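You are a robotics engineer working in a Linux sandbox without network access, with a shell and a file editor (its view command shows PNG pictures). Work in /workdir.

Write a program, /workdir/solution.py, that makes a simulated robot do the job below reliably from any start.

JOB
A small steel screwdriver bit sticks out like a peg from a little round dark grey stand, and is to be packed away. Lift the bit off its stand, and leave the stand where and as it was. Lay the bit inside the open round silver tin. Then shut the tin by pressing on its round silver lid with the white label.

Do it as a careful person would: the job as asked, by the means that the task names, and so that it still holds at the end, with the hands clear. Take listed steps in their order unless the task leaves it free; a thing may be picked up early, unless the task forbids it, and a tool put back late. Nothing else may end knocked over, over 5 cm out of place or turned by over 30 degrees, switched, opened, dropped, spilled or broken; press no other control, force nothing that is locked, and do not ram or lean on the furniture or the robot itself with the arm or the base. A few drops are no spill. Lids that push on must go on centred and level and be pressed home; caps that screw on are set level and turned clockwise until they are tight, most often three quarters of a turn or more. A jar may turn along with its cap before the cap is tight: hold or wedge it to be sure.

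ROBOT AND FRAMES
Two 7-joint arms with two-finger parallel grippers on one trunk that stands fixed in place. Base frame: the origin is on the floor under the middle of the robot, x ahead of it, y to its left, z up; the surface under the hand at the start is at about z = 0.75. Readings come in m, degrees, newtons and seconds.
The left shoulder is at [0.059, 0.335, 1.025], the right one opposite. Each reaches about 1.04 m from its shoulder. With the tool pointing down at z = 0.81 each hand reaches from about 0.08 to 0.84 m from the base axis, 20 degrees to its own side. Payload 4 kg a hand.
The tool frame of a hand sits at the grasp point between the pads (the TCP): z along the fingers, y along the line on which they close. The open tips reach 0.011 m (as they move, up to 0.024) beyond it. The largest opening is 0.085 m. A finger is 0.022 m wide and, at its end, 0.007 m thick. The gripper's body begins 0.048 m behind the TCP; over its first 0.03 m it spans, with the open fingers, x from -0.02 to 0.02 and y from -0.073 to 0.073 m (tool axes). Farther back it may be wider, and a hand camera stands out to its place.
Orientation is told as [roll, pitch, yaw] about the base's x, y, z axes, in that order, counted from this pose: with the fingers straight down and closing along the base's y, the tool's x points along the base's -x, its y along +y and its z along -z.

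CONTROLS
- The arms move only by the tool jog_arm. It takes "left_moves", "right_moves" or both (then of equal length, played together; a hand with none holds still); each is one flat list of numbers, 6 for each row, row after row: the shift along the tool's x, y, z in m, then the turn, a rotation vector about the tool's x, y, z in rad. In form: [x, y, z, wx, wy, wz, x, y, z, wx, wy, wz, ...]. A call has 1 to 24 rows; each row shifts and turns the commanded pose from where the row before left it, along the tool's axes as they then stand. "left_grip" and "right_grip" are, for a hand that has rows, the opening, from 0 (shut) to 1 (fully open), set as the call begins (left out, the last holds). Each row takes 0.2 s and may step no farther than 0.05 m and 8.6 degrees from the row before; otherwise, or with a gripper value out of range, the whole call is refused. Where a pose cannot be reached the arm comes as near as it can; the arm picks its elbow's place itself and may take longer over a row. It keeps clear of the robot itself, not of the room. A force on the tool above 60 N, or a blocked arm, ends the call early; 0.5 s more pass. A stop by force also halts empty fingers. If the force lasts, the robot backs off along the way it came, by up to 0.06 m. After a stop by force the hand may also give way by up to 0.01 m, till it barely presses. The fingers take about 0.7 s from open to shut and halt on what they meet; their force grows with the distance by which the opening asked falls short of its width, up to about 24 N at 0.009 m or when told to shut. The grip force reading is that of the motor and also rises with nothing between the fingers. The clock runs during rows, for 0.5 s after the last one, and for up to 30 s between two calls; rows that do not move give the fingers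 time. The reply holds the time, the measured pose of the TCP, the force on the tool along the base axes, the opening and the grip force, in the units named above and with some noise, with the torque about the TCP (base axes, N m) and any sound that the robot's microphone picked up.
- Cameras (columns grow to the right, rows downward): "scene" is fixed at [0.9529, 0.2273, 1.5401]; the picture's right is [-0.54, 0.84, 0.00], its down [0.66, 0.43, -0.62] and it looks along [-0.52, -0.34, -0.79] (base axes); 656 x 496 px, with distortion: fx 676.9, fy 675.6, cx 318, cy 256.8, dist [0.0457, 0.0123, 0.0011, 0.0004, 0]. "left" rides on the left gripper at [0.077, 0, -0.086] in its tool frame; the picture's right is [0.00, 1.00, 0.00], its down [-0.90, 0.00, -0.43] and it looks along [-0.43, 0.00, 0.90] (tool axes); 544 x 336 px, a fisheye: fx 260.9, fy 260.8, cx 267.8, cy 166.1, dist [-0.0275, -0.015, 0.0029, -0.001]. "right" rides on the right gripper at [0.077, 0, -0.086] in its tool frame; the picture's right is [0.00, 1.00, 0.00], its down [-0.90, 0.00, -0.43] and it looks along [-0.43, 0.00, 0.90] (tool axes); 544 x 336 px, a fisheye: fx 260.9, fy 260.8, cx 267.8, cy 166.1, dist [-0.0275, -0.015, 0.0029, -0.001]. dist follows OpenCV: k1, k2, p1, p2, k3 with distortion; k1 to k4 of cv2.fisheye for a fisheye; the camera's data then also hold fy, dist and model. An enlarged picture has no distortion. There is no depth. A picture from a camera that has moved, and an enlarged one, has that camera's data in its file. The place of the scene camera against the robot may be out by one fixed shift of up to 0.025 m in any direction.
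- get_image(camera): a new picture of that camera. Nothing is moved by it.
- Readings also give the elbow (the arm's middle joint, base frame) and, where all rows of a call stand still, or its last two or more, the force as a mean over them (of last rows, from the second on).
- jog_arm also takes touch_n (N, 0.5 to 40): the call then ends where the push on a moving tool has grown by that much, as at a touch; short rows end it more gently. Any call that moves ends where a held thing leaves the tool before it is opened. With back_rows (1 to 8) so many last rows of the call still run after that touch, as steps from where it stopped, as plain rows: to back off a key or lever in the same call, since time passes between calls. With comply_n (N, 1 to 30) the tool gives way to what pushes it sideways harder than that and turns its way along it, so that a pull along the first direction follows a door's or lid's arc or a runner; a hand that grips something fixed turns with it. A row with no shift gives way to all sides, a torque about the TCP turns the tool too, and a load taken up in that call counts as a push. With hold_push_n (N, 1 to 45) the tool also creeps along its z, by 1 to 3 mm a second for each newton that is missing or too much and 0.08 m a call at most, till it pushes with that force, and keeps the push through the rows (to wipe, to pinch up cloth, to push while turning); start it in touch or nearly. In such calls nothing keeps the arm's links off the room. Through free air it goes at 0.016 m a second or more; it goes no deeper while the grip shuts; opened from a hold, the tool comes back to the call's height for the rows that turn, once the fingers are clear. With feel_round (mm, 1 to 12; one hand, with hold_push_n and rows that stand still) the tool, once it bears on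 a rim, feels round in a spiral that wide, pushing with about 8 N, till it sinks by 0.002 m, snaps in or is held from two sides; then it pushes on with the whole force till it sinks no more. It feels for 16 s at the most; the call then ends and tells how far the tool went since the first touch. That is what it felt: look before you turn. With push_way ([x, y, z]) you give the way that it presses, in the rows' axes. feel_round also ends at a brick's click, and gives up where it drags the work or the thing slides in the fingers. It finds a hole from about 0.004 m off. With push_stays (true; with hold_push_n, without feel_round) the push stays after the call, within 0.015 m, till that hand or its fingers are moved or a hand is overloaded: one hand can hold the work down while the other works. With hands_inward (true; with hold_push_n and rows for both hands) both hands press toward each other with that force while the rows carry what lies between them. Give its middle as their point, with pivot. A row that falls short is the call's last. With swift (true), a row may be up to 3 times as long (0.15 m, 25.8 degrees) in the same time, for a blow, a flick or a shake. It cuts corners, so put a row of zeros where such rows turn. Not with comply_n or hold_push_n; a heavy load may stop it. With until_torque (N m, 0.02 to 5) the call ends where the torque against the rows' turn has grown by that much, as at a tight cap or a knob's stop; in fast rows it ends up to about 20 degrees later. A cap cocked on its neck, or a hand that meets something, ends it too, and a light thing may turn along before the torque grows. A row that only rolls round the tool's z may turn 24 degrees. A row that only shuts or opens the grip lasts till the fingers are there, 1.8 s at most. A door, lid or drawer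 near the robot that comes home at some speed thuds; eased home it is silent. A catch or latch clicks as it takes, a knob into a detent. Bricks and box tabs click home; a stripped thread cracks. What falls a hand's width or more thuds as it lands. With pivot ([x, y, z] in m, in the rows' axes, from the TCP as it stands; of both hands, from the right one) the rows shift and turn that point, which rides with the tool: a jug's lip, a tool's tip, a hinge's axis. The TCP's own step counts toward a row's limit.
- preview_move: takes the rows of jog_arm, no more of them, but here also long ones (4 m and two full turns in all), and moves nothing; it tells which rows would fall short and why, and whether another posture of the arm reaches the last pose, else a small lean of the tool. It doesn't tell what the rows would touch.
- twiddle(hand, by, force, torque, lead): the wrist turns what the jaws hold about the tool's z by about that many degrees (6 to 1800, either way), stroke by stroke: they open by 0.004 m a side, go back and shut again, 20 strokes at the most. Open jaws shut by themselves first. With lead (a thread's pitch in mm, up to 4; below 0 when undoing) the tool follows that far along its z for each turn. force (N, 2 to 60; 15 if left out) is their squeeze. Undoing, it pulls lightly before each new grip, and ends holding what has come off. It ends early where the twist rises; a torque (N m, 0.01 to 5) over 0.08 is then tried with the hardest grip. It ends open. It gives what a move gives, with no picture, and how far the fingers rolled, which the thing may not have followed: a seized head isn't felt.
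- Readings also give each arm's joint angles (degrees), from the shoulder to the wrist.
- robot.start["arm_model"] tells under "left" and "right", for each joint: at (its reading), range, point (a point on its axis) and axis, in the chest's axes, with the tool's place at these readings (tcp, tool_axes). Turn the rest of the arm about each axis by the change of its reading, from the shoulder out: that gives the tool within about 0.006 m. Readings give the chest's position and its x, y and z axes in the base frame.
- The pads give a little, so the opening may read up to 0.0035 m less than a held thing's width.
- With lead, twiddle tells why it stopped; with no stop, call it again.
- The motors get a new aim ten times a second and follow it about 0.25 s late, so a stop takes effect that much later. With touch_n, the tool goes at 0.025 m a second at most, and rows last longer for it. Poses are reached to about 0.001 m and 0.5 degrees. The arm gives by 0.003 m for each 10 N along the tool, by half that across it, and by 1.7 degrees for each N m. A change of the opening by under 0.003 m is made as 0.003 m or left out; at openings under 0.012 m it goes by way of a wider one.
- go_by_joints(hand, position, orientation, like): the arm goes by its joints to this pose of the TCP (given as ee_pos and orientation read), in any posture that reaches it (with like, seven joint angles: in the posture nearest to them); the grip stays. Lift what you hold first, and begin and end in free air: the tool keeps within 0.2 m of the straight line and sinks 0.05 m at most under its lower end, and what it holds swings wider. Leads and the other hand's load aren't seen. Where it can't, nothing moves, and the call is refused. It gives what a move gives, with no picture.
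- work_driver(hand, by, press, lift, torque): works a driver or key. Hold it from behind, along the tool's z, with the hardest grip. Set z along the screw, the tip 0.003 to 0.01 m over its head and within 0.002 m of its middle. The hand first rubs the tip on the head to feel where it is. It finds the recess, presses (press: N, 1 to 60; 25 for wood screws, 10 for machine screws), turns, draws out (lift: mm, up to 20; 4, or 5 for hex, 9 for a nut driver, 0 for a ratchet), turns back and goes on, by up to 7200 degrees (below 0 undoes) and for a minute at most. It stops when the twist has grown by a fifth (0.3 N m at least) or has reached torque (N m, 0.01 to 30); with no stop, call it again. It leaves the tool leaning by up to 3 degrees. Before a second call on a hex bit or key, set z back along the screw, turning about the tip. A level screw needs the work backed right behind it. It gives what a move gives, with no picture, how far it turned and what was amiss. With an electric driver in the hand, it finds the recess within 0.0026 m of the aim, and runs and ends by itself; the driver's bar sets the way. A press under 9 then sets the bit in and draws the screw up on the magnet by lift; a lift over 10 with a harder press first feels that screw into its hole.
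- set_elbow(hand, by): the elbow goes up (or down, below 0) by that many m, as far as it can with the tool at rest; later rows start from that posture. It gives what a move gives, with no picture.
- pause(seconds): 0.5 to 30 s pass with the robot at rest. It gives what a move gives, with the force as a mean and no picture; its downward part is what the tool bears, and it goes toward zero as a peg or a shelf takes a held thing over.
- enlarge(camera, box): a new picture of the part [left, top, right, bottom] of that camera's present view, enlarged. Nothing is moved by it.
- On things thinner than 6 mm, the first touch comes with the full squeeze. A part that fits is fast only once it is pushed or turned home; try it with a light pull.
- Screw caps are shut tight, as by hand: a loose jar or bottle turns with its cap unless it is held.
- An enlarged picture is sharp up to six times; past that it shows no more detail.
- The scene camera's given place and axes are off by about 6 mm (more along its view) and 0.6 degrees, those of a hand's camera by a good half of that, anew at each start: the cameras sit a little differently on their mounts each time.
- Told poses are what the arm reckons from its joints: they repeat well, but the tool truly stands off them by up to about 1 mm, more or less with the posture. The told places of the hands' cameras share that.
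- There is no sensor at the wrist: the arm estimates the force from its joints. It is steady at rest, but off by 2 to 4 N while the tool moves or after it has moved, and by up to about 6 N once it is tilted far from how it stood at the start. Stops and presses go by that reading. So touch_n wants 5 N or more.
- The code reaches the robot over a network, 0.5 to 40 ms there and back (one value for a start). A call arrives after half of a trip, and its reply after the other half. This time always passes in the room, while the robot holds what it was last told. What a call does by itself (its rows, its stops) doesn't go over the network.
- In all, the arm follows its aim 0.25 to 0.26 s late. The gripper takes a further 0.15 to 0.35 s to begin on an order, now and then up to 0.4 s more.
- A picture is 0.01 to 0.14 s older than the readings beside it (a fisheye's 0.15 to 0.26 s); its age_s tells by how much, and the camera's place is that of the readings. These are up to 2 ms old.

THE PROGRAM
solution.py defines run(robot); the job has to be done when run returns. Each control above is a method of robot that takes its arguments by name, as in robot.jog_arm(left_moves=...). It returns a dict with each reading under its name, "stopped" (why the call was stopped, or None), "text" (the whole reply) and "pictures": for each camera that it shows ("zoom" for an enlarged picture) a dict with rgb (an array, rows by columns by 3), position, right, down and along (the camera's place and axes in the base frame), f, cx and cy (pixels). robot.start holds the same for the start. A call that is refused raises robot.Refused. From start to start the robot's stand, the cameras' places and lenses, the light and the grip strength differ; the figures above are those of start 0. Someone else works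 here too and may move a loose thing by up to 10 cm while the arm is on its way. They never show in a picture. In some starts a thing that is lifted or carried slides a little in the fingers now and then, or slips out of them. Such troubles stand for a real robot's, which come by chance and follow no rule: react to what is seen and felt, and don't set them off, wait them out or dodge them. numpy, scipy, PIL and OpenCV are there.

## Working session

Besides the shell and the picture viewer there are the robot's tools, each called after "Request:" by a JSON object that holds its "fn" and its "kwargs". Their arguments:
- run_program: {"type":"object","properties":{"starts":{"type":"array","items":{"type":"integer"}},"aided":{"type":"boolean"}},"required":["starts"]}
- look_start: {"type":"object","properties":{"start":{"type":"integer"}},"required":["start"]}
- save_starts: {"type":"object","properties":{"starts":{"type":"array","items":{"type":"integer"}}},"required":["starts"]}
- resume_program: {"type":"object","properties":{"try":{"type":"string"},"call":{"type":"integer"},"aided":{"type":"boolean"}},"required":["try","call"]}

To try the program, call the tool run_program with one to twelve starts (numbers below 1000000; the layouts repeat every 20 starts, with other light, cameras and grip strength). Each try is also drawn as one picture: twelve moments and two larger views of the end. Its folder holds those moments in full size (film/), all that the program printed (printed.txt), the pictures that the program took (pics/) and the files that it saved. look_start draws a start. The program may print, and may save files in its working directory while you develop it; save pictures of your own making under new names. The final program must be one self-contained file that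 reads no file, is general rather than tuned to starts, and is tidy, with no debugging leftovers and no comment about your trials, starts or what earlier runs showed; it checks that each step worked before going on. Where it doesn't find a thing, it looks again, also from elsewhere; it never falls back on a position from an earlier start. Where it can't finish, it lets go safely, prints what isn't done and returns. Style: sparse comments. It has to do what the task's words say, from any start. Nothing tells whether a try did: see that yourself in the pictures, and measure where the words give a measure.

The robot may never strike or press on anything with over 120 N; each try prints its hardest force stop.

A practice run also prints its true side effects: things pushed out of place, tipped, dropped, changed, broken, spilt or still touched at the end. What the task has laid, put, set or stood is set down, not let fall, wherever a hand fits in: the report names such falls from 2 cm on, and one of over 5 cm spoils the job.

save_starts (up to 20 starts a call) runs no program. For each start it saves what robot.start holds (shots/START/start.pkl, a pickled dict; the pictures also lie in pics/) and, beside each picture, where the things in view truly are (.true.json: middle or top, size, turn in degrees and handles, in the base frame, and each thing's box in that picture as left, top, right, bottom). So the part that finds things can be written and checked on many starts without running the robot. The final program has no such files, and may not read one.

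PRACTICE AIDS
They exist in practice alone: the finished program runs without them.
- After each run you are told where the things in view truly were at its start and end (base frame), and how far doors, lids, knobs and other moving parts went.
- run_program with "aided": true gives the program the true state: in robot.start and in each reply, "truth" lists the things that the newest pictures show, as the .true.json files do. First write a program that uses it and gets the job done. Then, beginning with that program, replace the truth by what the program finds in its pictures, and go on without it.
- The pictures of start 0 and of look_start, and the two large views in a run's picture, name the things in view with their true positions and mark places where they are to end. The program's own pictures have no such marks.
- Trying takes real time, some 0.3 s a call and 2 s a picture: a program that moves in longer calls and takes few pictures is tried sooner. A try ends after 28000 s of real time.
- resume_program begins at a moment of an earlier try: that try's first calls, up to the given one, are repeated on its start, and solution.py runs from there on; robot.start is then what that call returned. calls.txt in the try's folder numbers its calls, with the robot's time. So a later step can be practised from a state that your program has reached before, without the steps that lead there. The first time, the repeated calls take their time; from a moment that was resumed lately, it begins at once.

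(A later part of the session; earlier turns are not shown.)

Request:
{"fn": "run_program", "kwargs": {"starts": [100,121,142,163,184,205,226,247,268,289,310,331]}}

```text
start 100: the program ran to its end; ended at 245 s after 278 calls; force stops 0; side effects: none; picture: runs/034_start100/film.png
truly, at the start (base frame, m): bit stand middle [0.775, -0.15, 0.758], turned -90.0 degrees; cross bit middle [0.775, -0.15, 0.771], turned -90.0 degrees; spares tin middle [0.58, 0.02, 0.761], turned -90.0 degrees; tin lid middle [0.54, 0.13, 0.754], turned -90.0 degrees; video lead plug middle [0.72, -0.321, 0.755], turned 0.0 degrees; precision screwdriver middle [0.59, 0.084, 0.757], turned 83.0 degrees; lens cap middle [0.733, 0.267, 0.822], turned -78.0 degrees; cross-head screwdriver middle [0.404, -0.5, 0.761], turned -90.0 degrees; focus ring middle [0.742, 0.269, 0.822], turned to 20.0 degrees (shut 0.0, open 120.0); mounting screw middle [0.843, -0.091, 0.758], turned 49.0 degrees
truly, at the end (base frame, m): bit stand middle [0.775, -0.151, 0.758], turned -90.0 degrees; cross bit middle [0.588, 0.017, 0.754], turned -161.0 degrees; spares tin middle [0.579, 0.021, 0.761], turned -90.0 degrees; cross-head screwdriver middle [0.404, -0.5, 0.761], turned -90.0 degrees; lens cap middle [0.733, 0.267, 0.822], turned -78.0 degrees; focus ring middle [0.742, 0.269, 0.822], turned to 20.0 degrees (shut 0.0, open 120.0); tilt foot middle [0.776, 0.344, 0.857], turned -78.0 degrees; flat bit middle [0.525, 0.084, 0.755], turned 83.0 degrees; video lead plug middle [0.72, -0.321, 0.755], turned 0.0 degrees; precision screwdriver middle [0.59, 0.084, 0.757], turned 83.0 degrees; tin lid middle [0.579, 0.021, 0.77], turned -88.0 degrees; rubber foot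 middle [0.83, 0.255, 0.868], turned -78.0 degrees; video lead middle [0.806, -0.445, 0.753]
truly, parts that move: focus ring turns from 0 (shut) to 120 (open) degrees: 20 at the start, 20 to 20 on the way, 20 at the end; outer pliers handle turns from 0 (shut) to 172 (open) degrees: -0 at the start, -0 to -0 on the way, -0 at the end; inner pliers handle turns from 0 (shut) to 172 (open) degrees: -0 at the start, -0 to -0 on the way, -0 at the end; pliers jaw turns from 0 (shut) to 25 (open) degrees: 0 at the start, 0 to 0 on the way, 0 at the end
The bit lies in the tin and the lid is pressed home.

start 121: the program ran to its end; ended at 323 s after 371 calls; force stops 0; side effects: none; picture: runs/034_start121/film.png
truly, at the start (base frame, m): bit stand middle [0.875, -0.15, 0.758], turned -90.0 degrees; cross bit middle [0.875, -0.15, 0.771], turned -90.0 degrees; spares tin middle [0.68, 0.02, 0.761], turned -90.0 degrees; tin lid middle [0.64, 0.13, 0.754], turned -90.0 degrees; precision screwdriver middle [0.69, 0.084, 0.757], turned 83.0 degrees; cross-head screwdriver middle [0.504, -0.5, 0.761], turned -90.0 degrees; lens cap middle [0.833, 0.267, 0.822], turned -78.0 degrees; focus ring middle [0.842, 0.269, 0.822], turned to 20.0 degrees (shut 0.0, open 120.0); tilt foot middle [0.876, 0.344, 0.857], turned -78.0 degrees; video lead plug middle [0.82, -0.321, 0.755], turned 0.0 degrees
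truly, at the end (base frame, m): bit stand middle [0.874, -0.15, 0.758], turned -90.0 degrees; spares tin middle [0.681, 0.017, 0.761], turned -88.0 degrees; cross-head screwdriver middle [0.504, -0.5, 0.761], turned -90.0 degrees; flat bit middle [0.625, 0.084, 0.755], turned 83.0 degrees; lens cap middle [0.833, 0.267, 0.822], turned -78.0 degrees; precision screwdriver middle [0.69, 0.084, 0.757], turned 83.0 degrees; focus ring middle [0.842, 0.269, 0.822], turned to 20.0 degrees (shut 0.0, open 120.0); video lead plug middle [0.82, -0.321, 0.755], turned 0.0 degrees; tilt foot middle [0.876, 0.344, 0.857], turned -78.0 degrees
truly, parts that move: focus ring turns from 0 (shut) to 120 (open) degrees: 20 at the start, 20 to 20 on the way, 20 at the end; outer pliers handle turns from 0 (shut) to 172 (open) degrees: -0 at the start, -0 to -0 on the way, -0 at the end; inner pliers handle turns from 0 (shut) to 172 (open) degrees: -0 at the start, -0 to -0 on the way, -0 at the end; first bracket arm slides from -46 (shut) to 24 (open) mm: -0 at the start, -0 to -0 on the way, -0 at the end; pliers jaw turns from 0 (shut) to 25 (open) degrees: 0 at the start, 0 to 0 on the way, 0 at the end
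The bit slipped out of the fingers; looking for it.
The bit lies in the tin and the lid is pressed home.

start 142: the program ran to its end; ended at 236 s after 279 calls; force stops 0; side effects: none; picture: runs/034_start142/film.png
truly, at the start (base frame, m): bit stand middle [0.825, -0.1, 0.758], turned -90.0 degrees; cross bit middle [0.825, -0.1, 0.771], turned -90.0 degrees; spares tin middle [0.63, 0.07, 0.761], turned -90.0 degrees; tin lid middle [0.59, 0.18, 0.754], turned -90.0 degrees; cross-head screwdriver middle [0.454, -0.45, 0.761], turned -90.0 degrees; precision screwdriver middle [0.64, 0.134, 0.757], turned 83.0 degrees; lens cap middle [0.783, 0.317, 0.822], turned -78.0 degrees; focus ring middle [0.792, 0.319, 0.822], turned to 20.0 degrees (shut 0.0, open 120.0); rubber foot middle [0.88, 0.305, 0.868], turned -78.0 degrees
truly, at the end (base frame, m): bit stand middle [0.824, -0.1, 0.758], turned -90.0 degrees; cross bit middle [0.623, 0.062, 0.754], turned 102.0 degrees; spares tin middle [0.628, 0.071, 0.761], turned -90.0 degrees; cross-head screwdriver middle [0.454, -0.45, 0.761], turned -90.0 degrees; flat bit middle [0.575, 0.134, 0.755], turned 83.0 degrees; precision screwdriver middle [0.64, 0.134, 0.757], turned 83.0 degrees; lens cap middle [0.783, 0.317, 0.822], turned -78.0 degrees; focus ring middle [0.792, 0.319, 0.822], turned to 20.0 degrees (shut 0.0, open 120.0); tin lid middle [0.628, 0.071, 0.77], turned -88.0 degrees; video lead plug middle [0.77, -0.271, 0.755], turned 0.0 degrees
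truly, parts that move: focus ring turns from 0 (shut) to 120 (open) degrees: 20 at the start, 20 to 20 on the way, 20 at the end; outer pliers handle turns from 0 (shut) to 172 (open) degrees: -0 at the start, -0 to -0 on the way, -0 at the end; inner pliers handle turns from 0 (shut) to 172 (open) degrees: -0 at the start, -0 to -0 on the way, -0 at the end; pliers jaw turns from 0 (shut) to 25 (open) degrees: 0 at the start, 0 to 0 on the way, 0 at the end
The bit slipped out of the fingers; looking for it.
The bit lies in the tin and the lid is pressed home.

start 163: the program ran to its end; ended at 250 s after 296 calls; force stops 0; side effects: none; picture: runs/034_start163/film.png
truly, at the start (base frame, m): bit stand middle [0.775, -0.15, 0.758], turned -90.0 degrees; cross bit middle [0.775, -0.15, 0.771], turned -90.0 degrees; spares tin middle [0.58, 0.02, 0.761], turned -90.0 degrees; tin lid middle [0.54, 0.13, 0.754], turned -90.0 degrees; lens cap middle [0.733, 0.267, 0.822], turned -78.0 degrees; flat bit middle [0.525, 0.084, 0.755], turned 83.0 degrees; focus ring middle [0.742, 0.269, 0.822], turned to 20.0 degrees (shut 0.0, open 120.0); precision screwdriver middle [0.59, 0.084, 0.757], turned 83.0 degrees; tilt foot middle [0.776, 0.344, 0.857], turned -78.0 degrees
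truly, at the end (base frame, m): bit stand middle [0.775, -0.15, 0.758], turned -90.0 degrees; cross bit middle [0.577, 0.02, 0.754], turned 100.0 degrees; spares tin middle [0.579, 0.02, 0.761], turned -91.0 degrees; cross-head screwdriver middle [0.404, -0.5, 0.761], turned -90.0 degrees; lens cap middle [0.733, 0.267, 0.822], turned -78.0 degrees; focus ring middle [0.742, 0.269, 0.822], turned to 20.0 degrees (shut 0.0, open 120.0); flat bit middle [0.525, 0.084, 0.755], turned 83.0 degrees; video lead plug middle [0.72, -0.321, 0.755], turned 0.0 degrees; precision screwdriver middle [0.59, 0.084, 0.757], turned 83.0 degrees; tin lid middle [0.579, 0.02, 0.77], turned -88.0 degrees; video lead middle [0.806, -0.445, 0.753]
truly, parts that move: focus ring turns from 0 (shut) to 120 (open) degrees: 20 at the start, 20 to 20 on the way, 20 at the end; outer pliers handle turns from 0 (shut) to 172 (open) degrees: -0 at the start, -0 to -0 on the way, -0 at the end; inner pliers handle turns from 0 (shut) to 172 (open) degrees: -0 at the start, -0 to -0 on the way, -0 at the end; pliers jaw turns from 0 (shut) to 25 (open) degrees: 0 at the start, 0 to 0 on the way, 0 at the end
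The fingers slid off the bit.
The bit lies in the tin and the lid is pressed home.

start 184: the program ran to its end; ended at 282 s after 324 calls; force stops 0; side effects: none; picture: runs/034_start184/film.png
truly, at the start (base frame, m): bit stand middle [0.875, -0.15, 0.758], turned -90.0 degrees; cross bit middle [0.875, -0.15, 0.771], turned -90.0 degrees; spares tin middle [0.68, 0.02, 0.761], turned -90.0 degrees; tin lid middle [0.64, 0.13, 0.754], turned -90.0 degrees; precision screwdriver middle [0.69, 0.084, 0.757], turned 83.0 degrees; cross-head screwdriver middle [0.504, -0.5, 0.761], turned -90.0 degrees; lens cap middle [0.833, 0.267, 0.822], turned -78.0 degrees; focus ring middle [0.842, 0.269, 0.822], turned to 20.0 degrees (shut 0.0, open 120.0); video lead plug middle [0.82, -0.321, 0.755], turned 0.0 degrees; tilt foot middle [0.876, 0.344, 0.857], turned -78.0 degrees
truly, at the end (base frame, m): bit stand middle [0.875, -0.15, 0.758], turned -90.0 degrees; cross bit middle [0.676, 0.019, 0.754], turned -177.0 degrees; spares tin middle [0.681, 0.019, 0.761], turned -92.0 degrees; cross-head screwdriver middle [0.504, -0.5, 0.761], turned -90.0 degrees; flat bit middle [0.625, 0.084, 0.755], turned 83.0 degrees; lens cap middle [0.833, 0.267, 0.822], turned -78.0 degrees; precision screwdriver middle [0.69, 0.084, 0.757], turned 83.0 degrees; focus ring middle [0.842, 0.269, 0.822], turned to 20.0 degrees (shut 0.0, open 120.0); video lead plug middle [0.82, -0.321, 0.755], turned 0.0 degrees; tin lid middle [0.681, 0.019, 0.77], turned -100.0 degrees
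truly, parts that move: focus ring turns from 0 (shut) to 120 (open) degrees: 20 at the start, 20 to 20 on the way, 20 at the end; outer pliers handle turns from 0 (shut) to 172 (open) degrees: -0 at the start, -0 to -0 on the way, -0 at the end; inner pliers handle turns from 0 (shut) to 172 (open) degrees: -0 at the start, -0 to -0 on the way, -0 at the end; pliers jaw turns from 0 (shut) to 25 (open) degrees: 0 at the start, 0 to 0 on the way, 0 at the end
The bit slipped out of the fingers; looking for it.
The bit lies in the tin and the lid is pressed home.

start 205: the program ran to its end; ended at 236 s after 279 calls; force stops 0; side effects: none; picture: runs/034_start205/film.png
truly, at the start (base frame, m): bit stand middle [0.825, -0.1, 0.758], turned -90.0 degrees; cross bit middle [0.825, -0.1, 0.771], turned -90.0 degrees; spares tin middle [0.63, 0.07, 0.761], turned -90.0 degrees; tin lid middle [0.59, 0.18, 0.754], turned -90.0 degrees; precision screwdriver middle [0.64, 0.134, 0.757], turned 83.0 degrees; cross-head screwdriver middle [0.454, -0.45, 0.761], turned -90.0 degrees; lens cap middle [0.783, 0.317, 0.822], turned -78.0 degrees; video lead plug middle [0.77, -0.271, 0.755], turned 0.0 degrees; focus ring middle [0.792, 0.319, 0.822], turned to 20.0 degrees (shut 0.0, open 120.0); tilt foot middle [0.826, 0.394, 0.857], turned -78.0 degrees; rubber foot middle [0.88, 0.305, 0.868], turned -78.0 degrees
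truly, at the end (base frame, m): bit stand middle [0.824, -0.101, 0.758], turned -90.0 degrees; cross bit middle [0.638, 0.071, 0.754], turned 105.0 degrees; spares tin middle [0.631, 0.07, 0.761], turned -90.0 degrees; cross-head screwdriver middle [0.454, -0.45, 0.761], turned -90.0 degrees; flat bit middle [0.575, 0.134, 0.755], turned 83.0 degrees; precision screwdriver middle [0.64, 0.134, 0.757], turned 83.0 degrees; lens cap middle [0.783, 0.317, 0.822], turned -78.0 degrees; focus ring middle [0.792, 0.319, 0.822], turned to 20.0 degrees (shut 0.0, open 120.0); tin lid middle [0.631, 0.07, 0.77], turned -83.0 degrees; tilt foot middle [0.826, 0.394, 0.857], turned -78.0 degrees; video lead plug middle [0.77, -0.271, 0.755], turned 0.0 degrees
truly, parts that move: focus ring turns from 0 (shut) to 120 (open) degrees: 20 at the start, 20 to 20 on the way, 20 at the end; outer pliers handle turns from 0 (shut) to 172 (open) degrees: -0 at the start, -0 to -0 on the way, -0 at the end; inner pliers handle turns from 0 (shut) to 172 (open) degrees: -0 at the start, -0 to -0 on the way, -0 at the end; pliers jaw turns from 0 (shut) to 25 (open) degrees: 0 at the start, 0 to 0 on the way, 0 at the end
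The bit lies in the tin and the lid is pressed home.

start 226: the program ran to its end; ended at 240 s after 285 calls; force stops 0; side effects: none; picture: runs/034_start226/film.png
truly, at the start (base frame, m): bit stand middle [0.775, -0.15, 0.758], turned -90.0 degrees; spares tin middle [0.58, 0.02, 0.761], turned -90.0 degrees; tin lid middle [0.54, 0.13, 0.754], turned -90.0 degrees; precision screwdriver middle [0.59, 0.084, 0.757], turned 83.0 degrees; lens cap middle [0.733, 0.267, 0.822], turned -78.0 degrees; focus ring middle [0.742, 0.269, 0.822], turned to 20.0 degrees (shut 0.0, open 120.0); cross-head screwdriver middle [0.404, -0.5, 0.761], turned -90.0 degrees; tilt foot middle [0.776, 0.344, 0.857], turned -77.0 degrees
truly, at the end (base frame, m): bit stand middle [0.774, -0.15, 0.758], turned -90.0 degrees; cross bit middle [0.588, 0.02, 0.754], turned 102.0 degrees; spares tin middle [0.581, 0.019, 0.761], turned -90.0 degrees; cross-head screwdriver middle [0.404, -0.5, 0.761], turned -90.0 degrees; lens cap middle [0.733, 0.267, 0.822], turned -78.0 degrees; focus ring middle [0.742, 0.269, 0.822], turned to 20.0 degrees (shut 0.0, open 120.0); flat bit middle [0.525, 0.084, 0.755], turned 83.0 degrees; video lead plug middle [0.72, -0.32, 0.755], turned 0.0 degrees; precision screwdriver middle [0.59, 0.084, 0.757], turned 83.0 degrees; tin lid middle [0.581, 0.019, 0.77], turned -88.0 degrees; video lead middle [0.806, -0.445, 0.753]
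truly, parts that move: focus ring turns from 0 (shut) to 120 (open) degrees: 20 at the start, 20 to 20 on the way, 20 at the end; outer pliers handle turns from 0 (shut) to 172 (open) degrees: -0 at the start, -0 to -0 on the way, -0 at the end; pliers jaw turns from 0 (shut) to 25 (open) degrees: 0 at the start, 0 to 0 on the way, 0 at the end; inner pliers handle turns from 0 (shut) to 172 (open) degrees: -0 at the start, -0 to -0 on the way, -0 at the end
The bit lies in the tin and the lid is pressed home.

start 247: the program ran to its end; ended at 246 s after 276 calls; force stops 0; side effects: none; picture: runs/034_start247/film.png
truly, at the start (base frame, m): bit stand middle [0.875, -0.15, 0.758], turned -90.0 degrees; cross bit middle [0.875, -0.15, 0.771], turned -90.0 degrees; spares tin middle [0.68, 0.02, 0.761], turned -90.0 degrees; tin lid middle [0.64, 0.13, 0.754], turned -90.0 degrees; precision screwdriver middle [0.69, 0.084, 0.757], turned 83.0 degrees; lens cap middle [0.833, 0.267, 0.822], turned -78.0 degrees; focus ring middle [0.842, 0.269, 0.822], turned to 20.0 degrees (shut 0.0, open 120.0); cross-head screwdriver middle [0.504, -0.5, 0.761], turned -90.0 degrees; tilt foot middle [0.876, 0.344, 0.857], turned -78.0 degrees; rubber foot middle [0.93, 0.255, 0.868], turned -78.0 degrees
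truly, at the end (base frame, m): bit stand middle [0.875, -0.15, 0.758], turned -90.0 degrees; cross bit middle [0.687, 0.018, 0.754], turned 100.0 degrees; spares tin middle [0.68, 0.02, 0.761], turned -90.0 degrees; cross-head screwdriver middle [0.504, -0.5, 0.761], turned -90.0 degrees; flat bit middle [0.625, 0.084, 0.755], turned 83.0 degrees; lens cap middle [0.833, 0.267, 0.822], turned -78.0 degrees; precision screwdriver middle [0.69, 0.084, 0.757], turned 83.0 degrees; focus ring middle [0.842, 0.269, 0.822], turned to 20.0 degrees (shut 0.0, open 120.0); video lead plug middle [0.82, -0.321, 0.755], turned 0.0 degrees; tin lid middle [0.68, 0.02, 0.77], turned 176.0 degrees; tilt foot middle [0.876, 0.344, 0.857], turned -78.0 degrees
truly, parts that move: focus ring turns from 0 (shut) to 120 (open) degrees: 20 at the start, 20 to 20 on the way, 20 at the end; outer pliers handle turns from 0 (shut) to 172 (open) degrees: -0 at the start, -0 to -0 on the way, -0 at the end; inner pliers handle turns from 0 (shut) to 172 (open) degrees: -0 at the start, -0 to -0 on the way, -0 at the end; pliers jaw turns from 0 (shut) to 25 (open) degrees: 0 at the start, 0 to 0 on the way, 0 at the end
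The bit lies in the tin and the lid is pressed home.

start 268: the program ran to its end; ended at 246 s after 291 calls; force stops 0; side effects: none; picture: runs/034_start268/film.png
truly, at the start (base frame, m): bit stand middle [0.825, -0.1, 0.758], turned -90.0 degrees; cross bit middle [0.825, -0.1, 0.771], turned -90.0 degrees; spares tin middle [0.63, 0.07, 0.761], turned -90.0 degrees; tin lid middle [0.59, 0.18, 0.754], turned -90.0 degrees; flat bit middle [0.575, 0.134, 0.755], turned 83.0 degrees; precision screwdriver middle [0.64, 0.134, 0.757], turned 83.0 degrees; lens cap middle [0.783, 0.317, 0.822], turned -78.0 degrees; focus ring middle [0.792, 0.319, 0.822], turned to 20.0 degrees (shut 0.0, open 120.0); cross-head screwdriver middle [0.454, -0.45, 0.761], turned -90.0 degrees; tilt foot middle [0.826, 0.394, 0.857], turned -78.0 degrees; video lead plug middle [0.77, -0.271, 0.755], turned 0.0 degrees
truly, at the end (base frame, m): bit stand middle [0.825, -0.1, 0.758], turned -90.0 degrees; cross bit middle [0.64, 0.066, 0.754], turned -172.0 degrees; spares tin middle [0.63, 0.069, 0.761], turned -90.0 degrees; cross-head screwdriver middle [0.454, -0.45, 0.761], turned -90.0 degrees; flat bit middle [0.575, 0.134, 0.755], turned 83.0 degrees; precision screwdriver middle [0.64, 0.134, 0.757], turned 83.0 degrees; lens cap middle [0.783, 0.317, 0.822], turned -78.0 degrees; focus ring middle [0.792, 0.319, 0.822], turned to 20.0 degrees (shut 0.0, open 120.0); tin lid middle [0.63, 0.069, 0.77], turned 178.0 degrees; video lead plug middle [0.77, -0.271, 0.755], turned 0.0 degrees
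truly, parts that move: focus ring turns from 0 (shut) to 120 (open) degrees: 20 at the start, 20 to 20 on the way, 20 at the end; outer pliers handle turns from 0 (shut) to 172 (open) degrees: -0 at the start, -0 to -0 on the way, -0 at the end; inner pliers handle turns from 0 (shut) to 172 (open) degrees: -0 at the start, -0 to -0 on the way, -0 at the end; first bracket arm slides from -46 (shut) to 24 (open) mm: -0 at the start, -0 to -0 on the way, -0 at the end; fourth bracket arm slides from -48 (shut) to 22 (open) mm: -0 at the start, -0 to -0 on the way, -0 at the end; pliers jaw turns from 0 (shut) to 25 (open) degrees: 0 at the start, 0 to 0 on the way, 0 at the end
The bit lies in the tin and the lid is pressed home.

start 289: the program ran to its end; ended at 245 s after 276 calls; force stops 0; side effects: none; picture: runs/034_start289/film.png
truly, at the start (base frame, m): bit stand middle [0.775, -0.15, 0.758], turned -90.0 degrees; cross bit middle [0.775, -0.15, 0.771], turned -90.0 degrees; spares tin middle [0.58, 0.02, 0.761], turned -90.0 degrees; tin lid middle [0.54, 0.13, 0.754], turned -90.0 degrees; flat bit middle [0.525, 0.084, 0.755], turned 83.0 degrees; precision screwdriver middle [0.59, 0.084, 0.757], turned 83.0 degrees; lens cap middle [0.733, 0.267, 0.822], turned -78.0 degrees; focus ring middle [0.742, 0.269, 0.822], turned to 20.0 degrees (shut 0.0, open 120.0); tilt foot middle [0.776, 0.344, 0.857], turned -77.0 degrees; video lead plug middle [0.72, -0.32, 0.755], turned 0.0 degrees; cross-head screwdriver middle [0.404, -0.5, 0.761], turned -90.0 degrees; mounting screw middle [0.843, -0.091, 0.758], turned 49.0 degrees; projector middle [0.867, 0.38, 0.81], turned -78.0 degrees
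truly, at the end (base frame, m): bit stand middle [0.777, -0.15, 0.758], turned -90.0 degrees; cross bit middle [0.589, 0.022, 0.754], turned 102.0 degrees; spares tin middle [0.58, 0.02, 0.761], turned -91.0 degrees; cross-head screwdriver middle [0.404, -0.5, 0.761], turned -90.0 degrees; lens cap middle [0.733, 0.267, 0.822], turned -78.0 degrees; focus ring middle [0.742, 0.269, 0.822], turned to 20.0 degrees (shut 0.0, open 120.0); flat bit middle [0.525, 0.084, 0.755], turned 83.0 degrees; video lead plug middle [0.72, -0.32, 0.755], turned 0.0 degrees; precision screwdriver middle [0.59, 0.084, 0.757], turned 83.0 degrees; tin lid middle [0.58, 0.02, 0.77], turned 151.0 degrees; video lead middle [0.806, -0.445, 0.753]
truly, parts that move: focus ring turns from 0 (shut) to 120 (open) degrees: 20 at the start, 20 to 20 on the way, 20 at the end; outer pliers handle turns from 0 (shut) to 172 (open) degrees: -0 at the start, -0 to -0 on the way, -0 at the end; inner pliers handle turns from 0 (shut) to 172 (open) degrees: -0 at the start, -0 to -0 on the way, -0 at the end; pliers jaw turns from 0 (shut) to 25 (open) degrees: 0 at the start, 0 to 0 on the way, 0 at the end
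The bit lies in the tin and the lid is pressed home.

start 310: the program ran to its end; ended at 244 s after 288 calls; force stops 0; side effects: none; picture: runs/034_start310/film.png
truly, at the start (base frame, m): bit stand middle [0.875, -0.15, 0.758], turned -90.0 degrees; spares tin middle [0.68, 0.02, 0.761], turned -90.0 degrees; tin lid middle [0.64, 0.13, 0.754], turned -90.0 degrees; cross-head screwdriver middle [0.504, -0.5, 0.761], turned -90.0 degrees; precision screwdriver middle [0.69, 0.084, 0.757], turned 83.0 degrees; lens cap middle [0.833, 0.267, 0.822], turned -78.0 degrees; focus ring middle [0.842, 0.269, 0.822], turned to 20.0 degrees (shut 0.0, open 120.0); video lead plug middle [0.82, -0.321, 0.755], turned 0.0 degrees
truly, at the end (base frame, m): bit stand middle [0.874, -0.151, 0.758], turned -90.0 degrees; cross bit middle [0.689, 0.019, 0.754], turned 99.0 degrees; spares tin middle [0.681, 0.02, 0.761], turned -90.0 degrees; cross-head screwdriver middle [0.504, -0.5, 0.761], turned -90.0 degrees; flat bit middle [0.625, 0.084, 0.755], turned 83.0 degrees; lens cap middle [0.833, 0.267, 0.822], turned -78.0 degrees; precision screwdriver middle [0.69, 0.084, 0.757], turned 83.0 degrees; focus ring middle [0.842, 0.269, 0.822], turned to 20.0 degrees (shut 0.0, open 120.0); video lead plug middle [0.82, -0.321, 0.755], turned 0.0 degrees; tilt foot middle [0.876, 0.344, 0.857], turned -78.0 degrees; tin lid middle [0.681, 0.02, 0.77], turned -82.0 degrees
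truly, parts that move: focus ring turns from 0 (shut) to 120 (open) degrees: 20 at the start, 20 to 20 on the way, 20 at the end; outer pliers handle turns from 0 (shut) to 172 (open) degrees: -0 at the start, -0 to -0 on the way, -0 at the end; inner pliers handle turns from 0 (shut) to 172 (open) degrees: -0 at the start, -0 to -0 on the way, -0 at the end; first bracket arm slides from -46 (shut) to 24 (open) mm: -0 at the start, -0 to -0 on the way, -0 at the end; pliers jaw turns from 0 (shut) to 25 (open) degrees: 0 at the start, 0 to 0 on the way, 0 at the end
The bit lies in the tin and the lid is pressed home.

start 331: the program ran to its end; ended at 233 s after 278 calls; force stops 0; side effects: none; picture: runs/034_start331/film.png
truly, at the start (base frame, m): bit stand middle [0.825, -0.1, 0.758], turned -90.0 degrees; spares tin middle [0.63, 0.07, 0.761], turned -90.0 degrees; tin lid middle [0.59, 0.18, 0.754], turned -90.0 degrees; lens cap middle [0.783, 0.317, 0.822], turned -78.0 degrees; focus ring middle [0.792, 0.319, 0.822], turned to 20.0 degrees (shut 0.0, open 120.0); tilt foot middle [0.826, 0.394, 0.857], turned -78.0 degrees; cross-head screwdriver middle [0.454, -0.45, 0.761], turned -90.0 degrees; precision screwdriver middle [0.64, 0.134, 0.757], turned 83.0 degrees; rubber foot middle [0.88, 0.305, 0.868], turned -78.0 degrees; video lead plug middle [0.77, -0.271, 0.755], turned 0.0 degrees; projector middle [0.917, 0.43, 0.81], turned -78.0 degrees
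truly, at the end (base frame, m): bit stand middle [0.825, -0.1, 0.758], turned -90.0 degrees; cross bit middle [0.638, 0.07, 0.754], turned 104.0 degrees; spares tin middle [0.63, 0.069, 0.761], turned -89.0 degrees; cross-head screwdriver middle [0.454, -0.45, 0.761], turned -90.0 degrees; flat bit middle [0.575, 0.134, 0.755], turned 83.0 degrees; precision screwdriver middle [0.64, 0.134, 0.757], turned 83.0 degrees; lens cap middle [0.783, 0.317, 0.822], turned -78.0 degrees; focus ring middle [0.792, 0.319, 0.822], turned to 20.0 degrees (shut 0.0, open 120.0); tin lid middle [0.63, 0.069, 0.77], turned -64.0 degrees; tilt foot middle [0.826, 0.394, 0.857], turned -78.0 degrees; video lead plug middle [0.77, -0.271, 0.755], turned 0.0 degrees
truly, parts that move: focus ring turns from 0 (shut) to 120 (open) degrees: 20 at the start, 20 to 20 on the way, 20 at the end; outer pliers handle turns from 0 (shut) to 172 (open) degrees: -0 at the start, -0 to -0 on the way, -0 at the end; inner pliers handle turns from 0 (shut) to 172 (open) degrees: -0 at the start, -0 to -0 on the way, -0 at the end; pliers jaw turns from 0 (shut) to 25 (open) degrees: 0 at the start, 0 to 0 on the way, 0 at the end
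The bit lies in the tin and the lid is pressed home.
```

View /workdir/runs/034_start121/film.png

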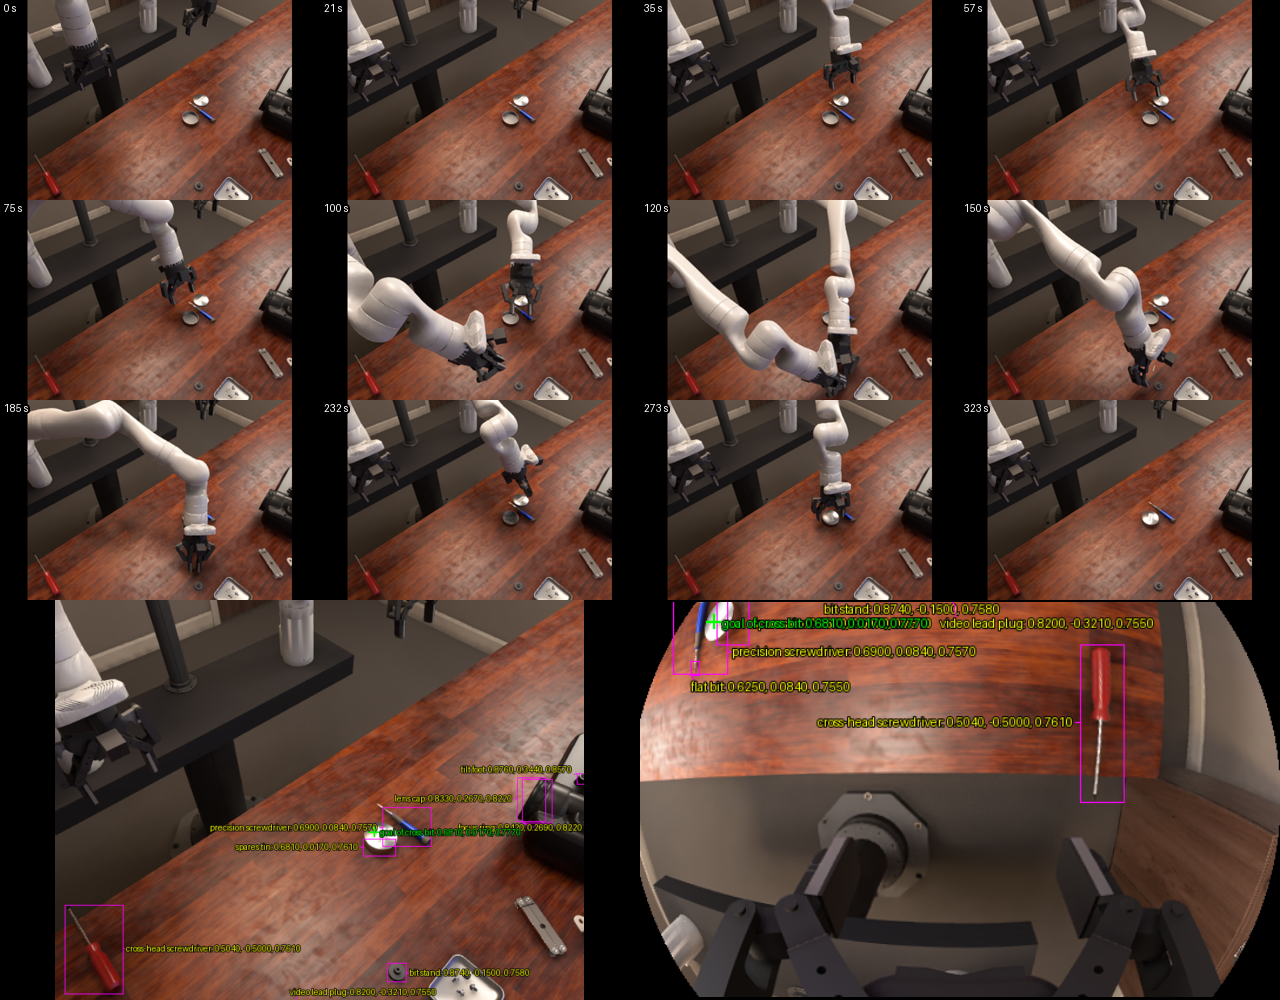

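```bash
cd /workdir && ls runs/034_start121 runs/034_start121/film; ls runs/034_start121/pics | grep png | tail -32; grep -n -i -E "snap|stopp|heard" runs/034_start121/calls.txt | cut -c1-200 | head; tail -5 runs/034_start121/calls.txt | cut -c1-200
```

```text
runs/034_start121:
calls.txt
film
film.png
pics
printed.txt
solution.py

runs/034_start121/film:
00_0s.png
01_21s.png
02_35s.png
03_57s.png
04_75s.png
05_100s.png
06_120s.png
07_150s.png
08_185s.png
09_232s.png
10_273s.png
11_323s.png
134_zoom.png
143_zoom.png
148_zoom.png
183_zoom.png
187_zoom.png
198_zoom.png
202_zoom.png
206_zoom.png
211_zoom.png
215_zoom.png
225_right.png
238_zoom.png
254_zoom.png
266_zoom.png
270_zoom.png
277_zoom.png
281_zoom.png
285_left.png
292_zoom.png
301_zoom.png
306_zoom.png
325_zoom.png
329_zoom.png
333_left.png
339_zoom.png
349_zoom.png
353_zoom.png
366_zoom.png
370_zoom.png
374_zoom.png
395_zoom.png
399_zoom.png
367 316.6 s preview_move
368 317.3 s jog_arm
369 317.3 s preview_move
370 318.6 s jog_arm
371 323.0 s go_by_joints
```

```bash
cd /workdir && python - <<'E'
import cv2,numpy as np,glob
d='runs/034_start121/pics/'
ims=[]
for n in ['270','301','325','370','374','395','399']:
    f=glob.glob(d+n+'_*.png')[0]; im=cv2.resize(cv2.imread(f),(380,380)); cv2.putText(im,n,(5,22),0,0.8,(0,255,255),2); ims.append(im)
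ims.append(np.zeros_like(ims[0]))
cv2.imwrite('/tmp/check121.png',np.vstack([np.hstack(ims[:4]),np.hstack(ims[4:])]))
E
```

```text
(no output)
```

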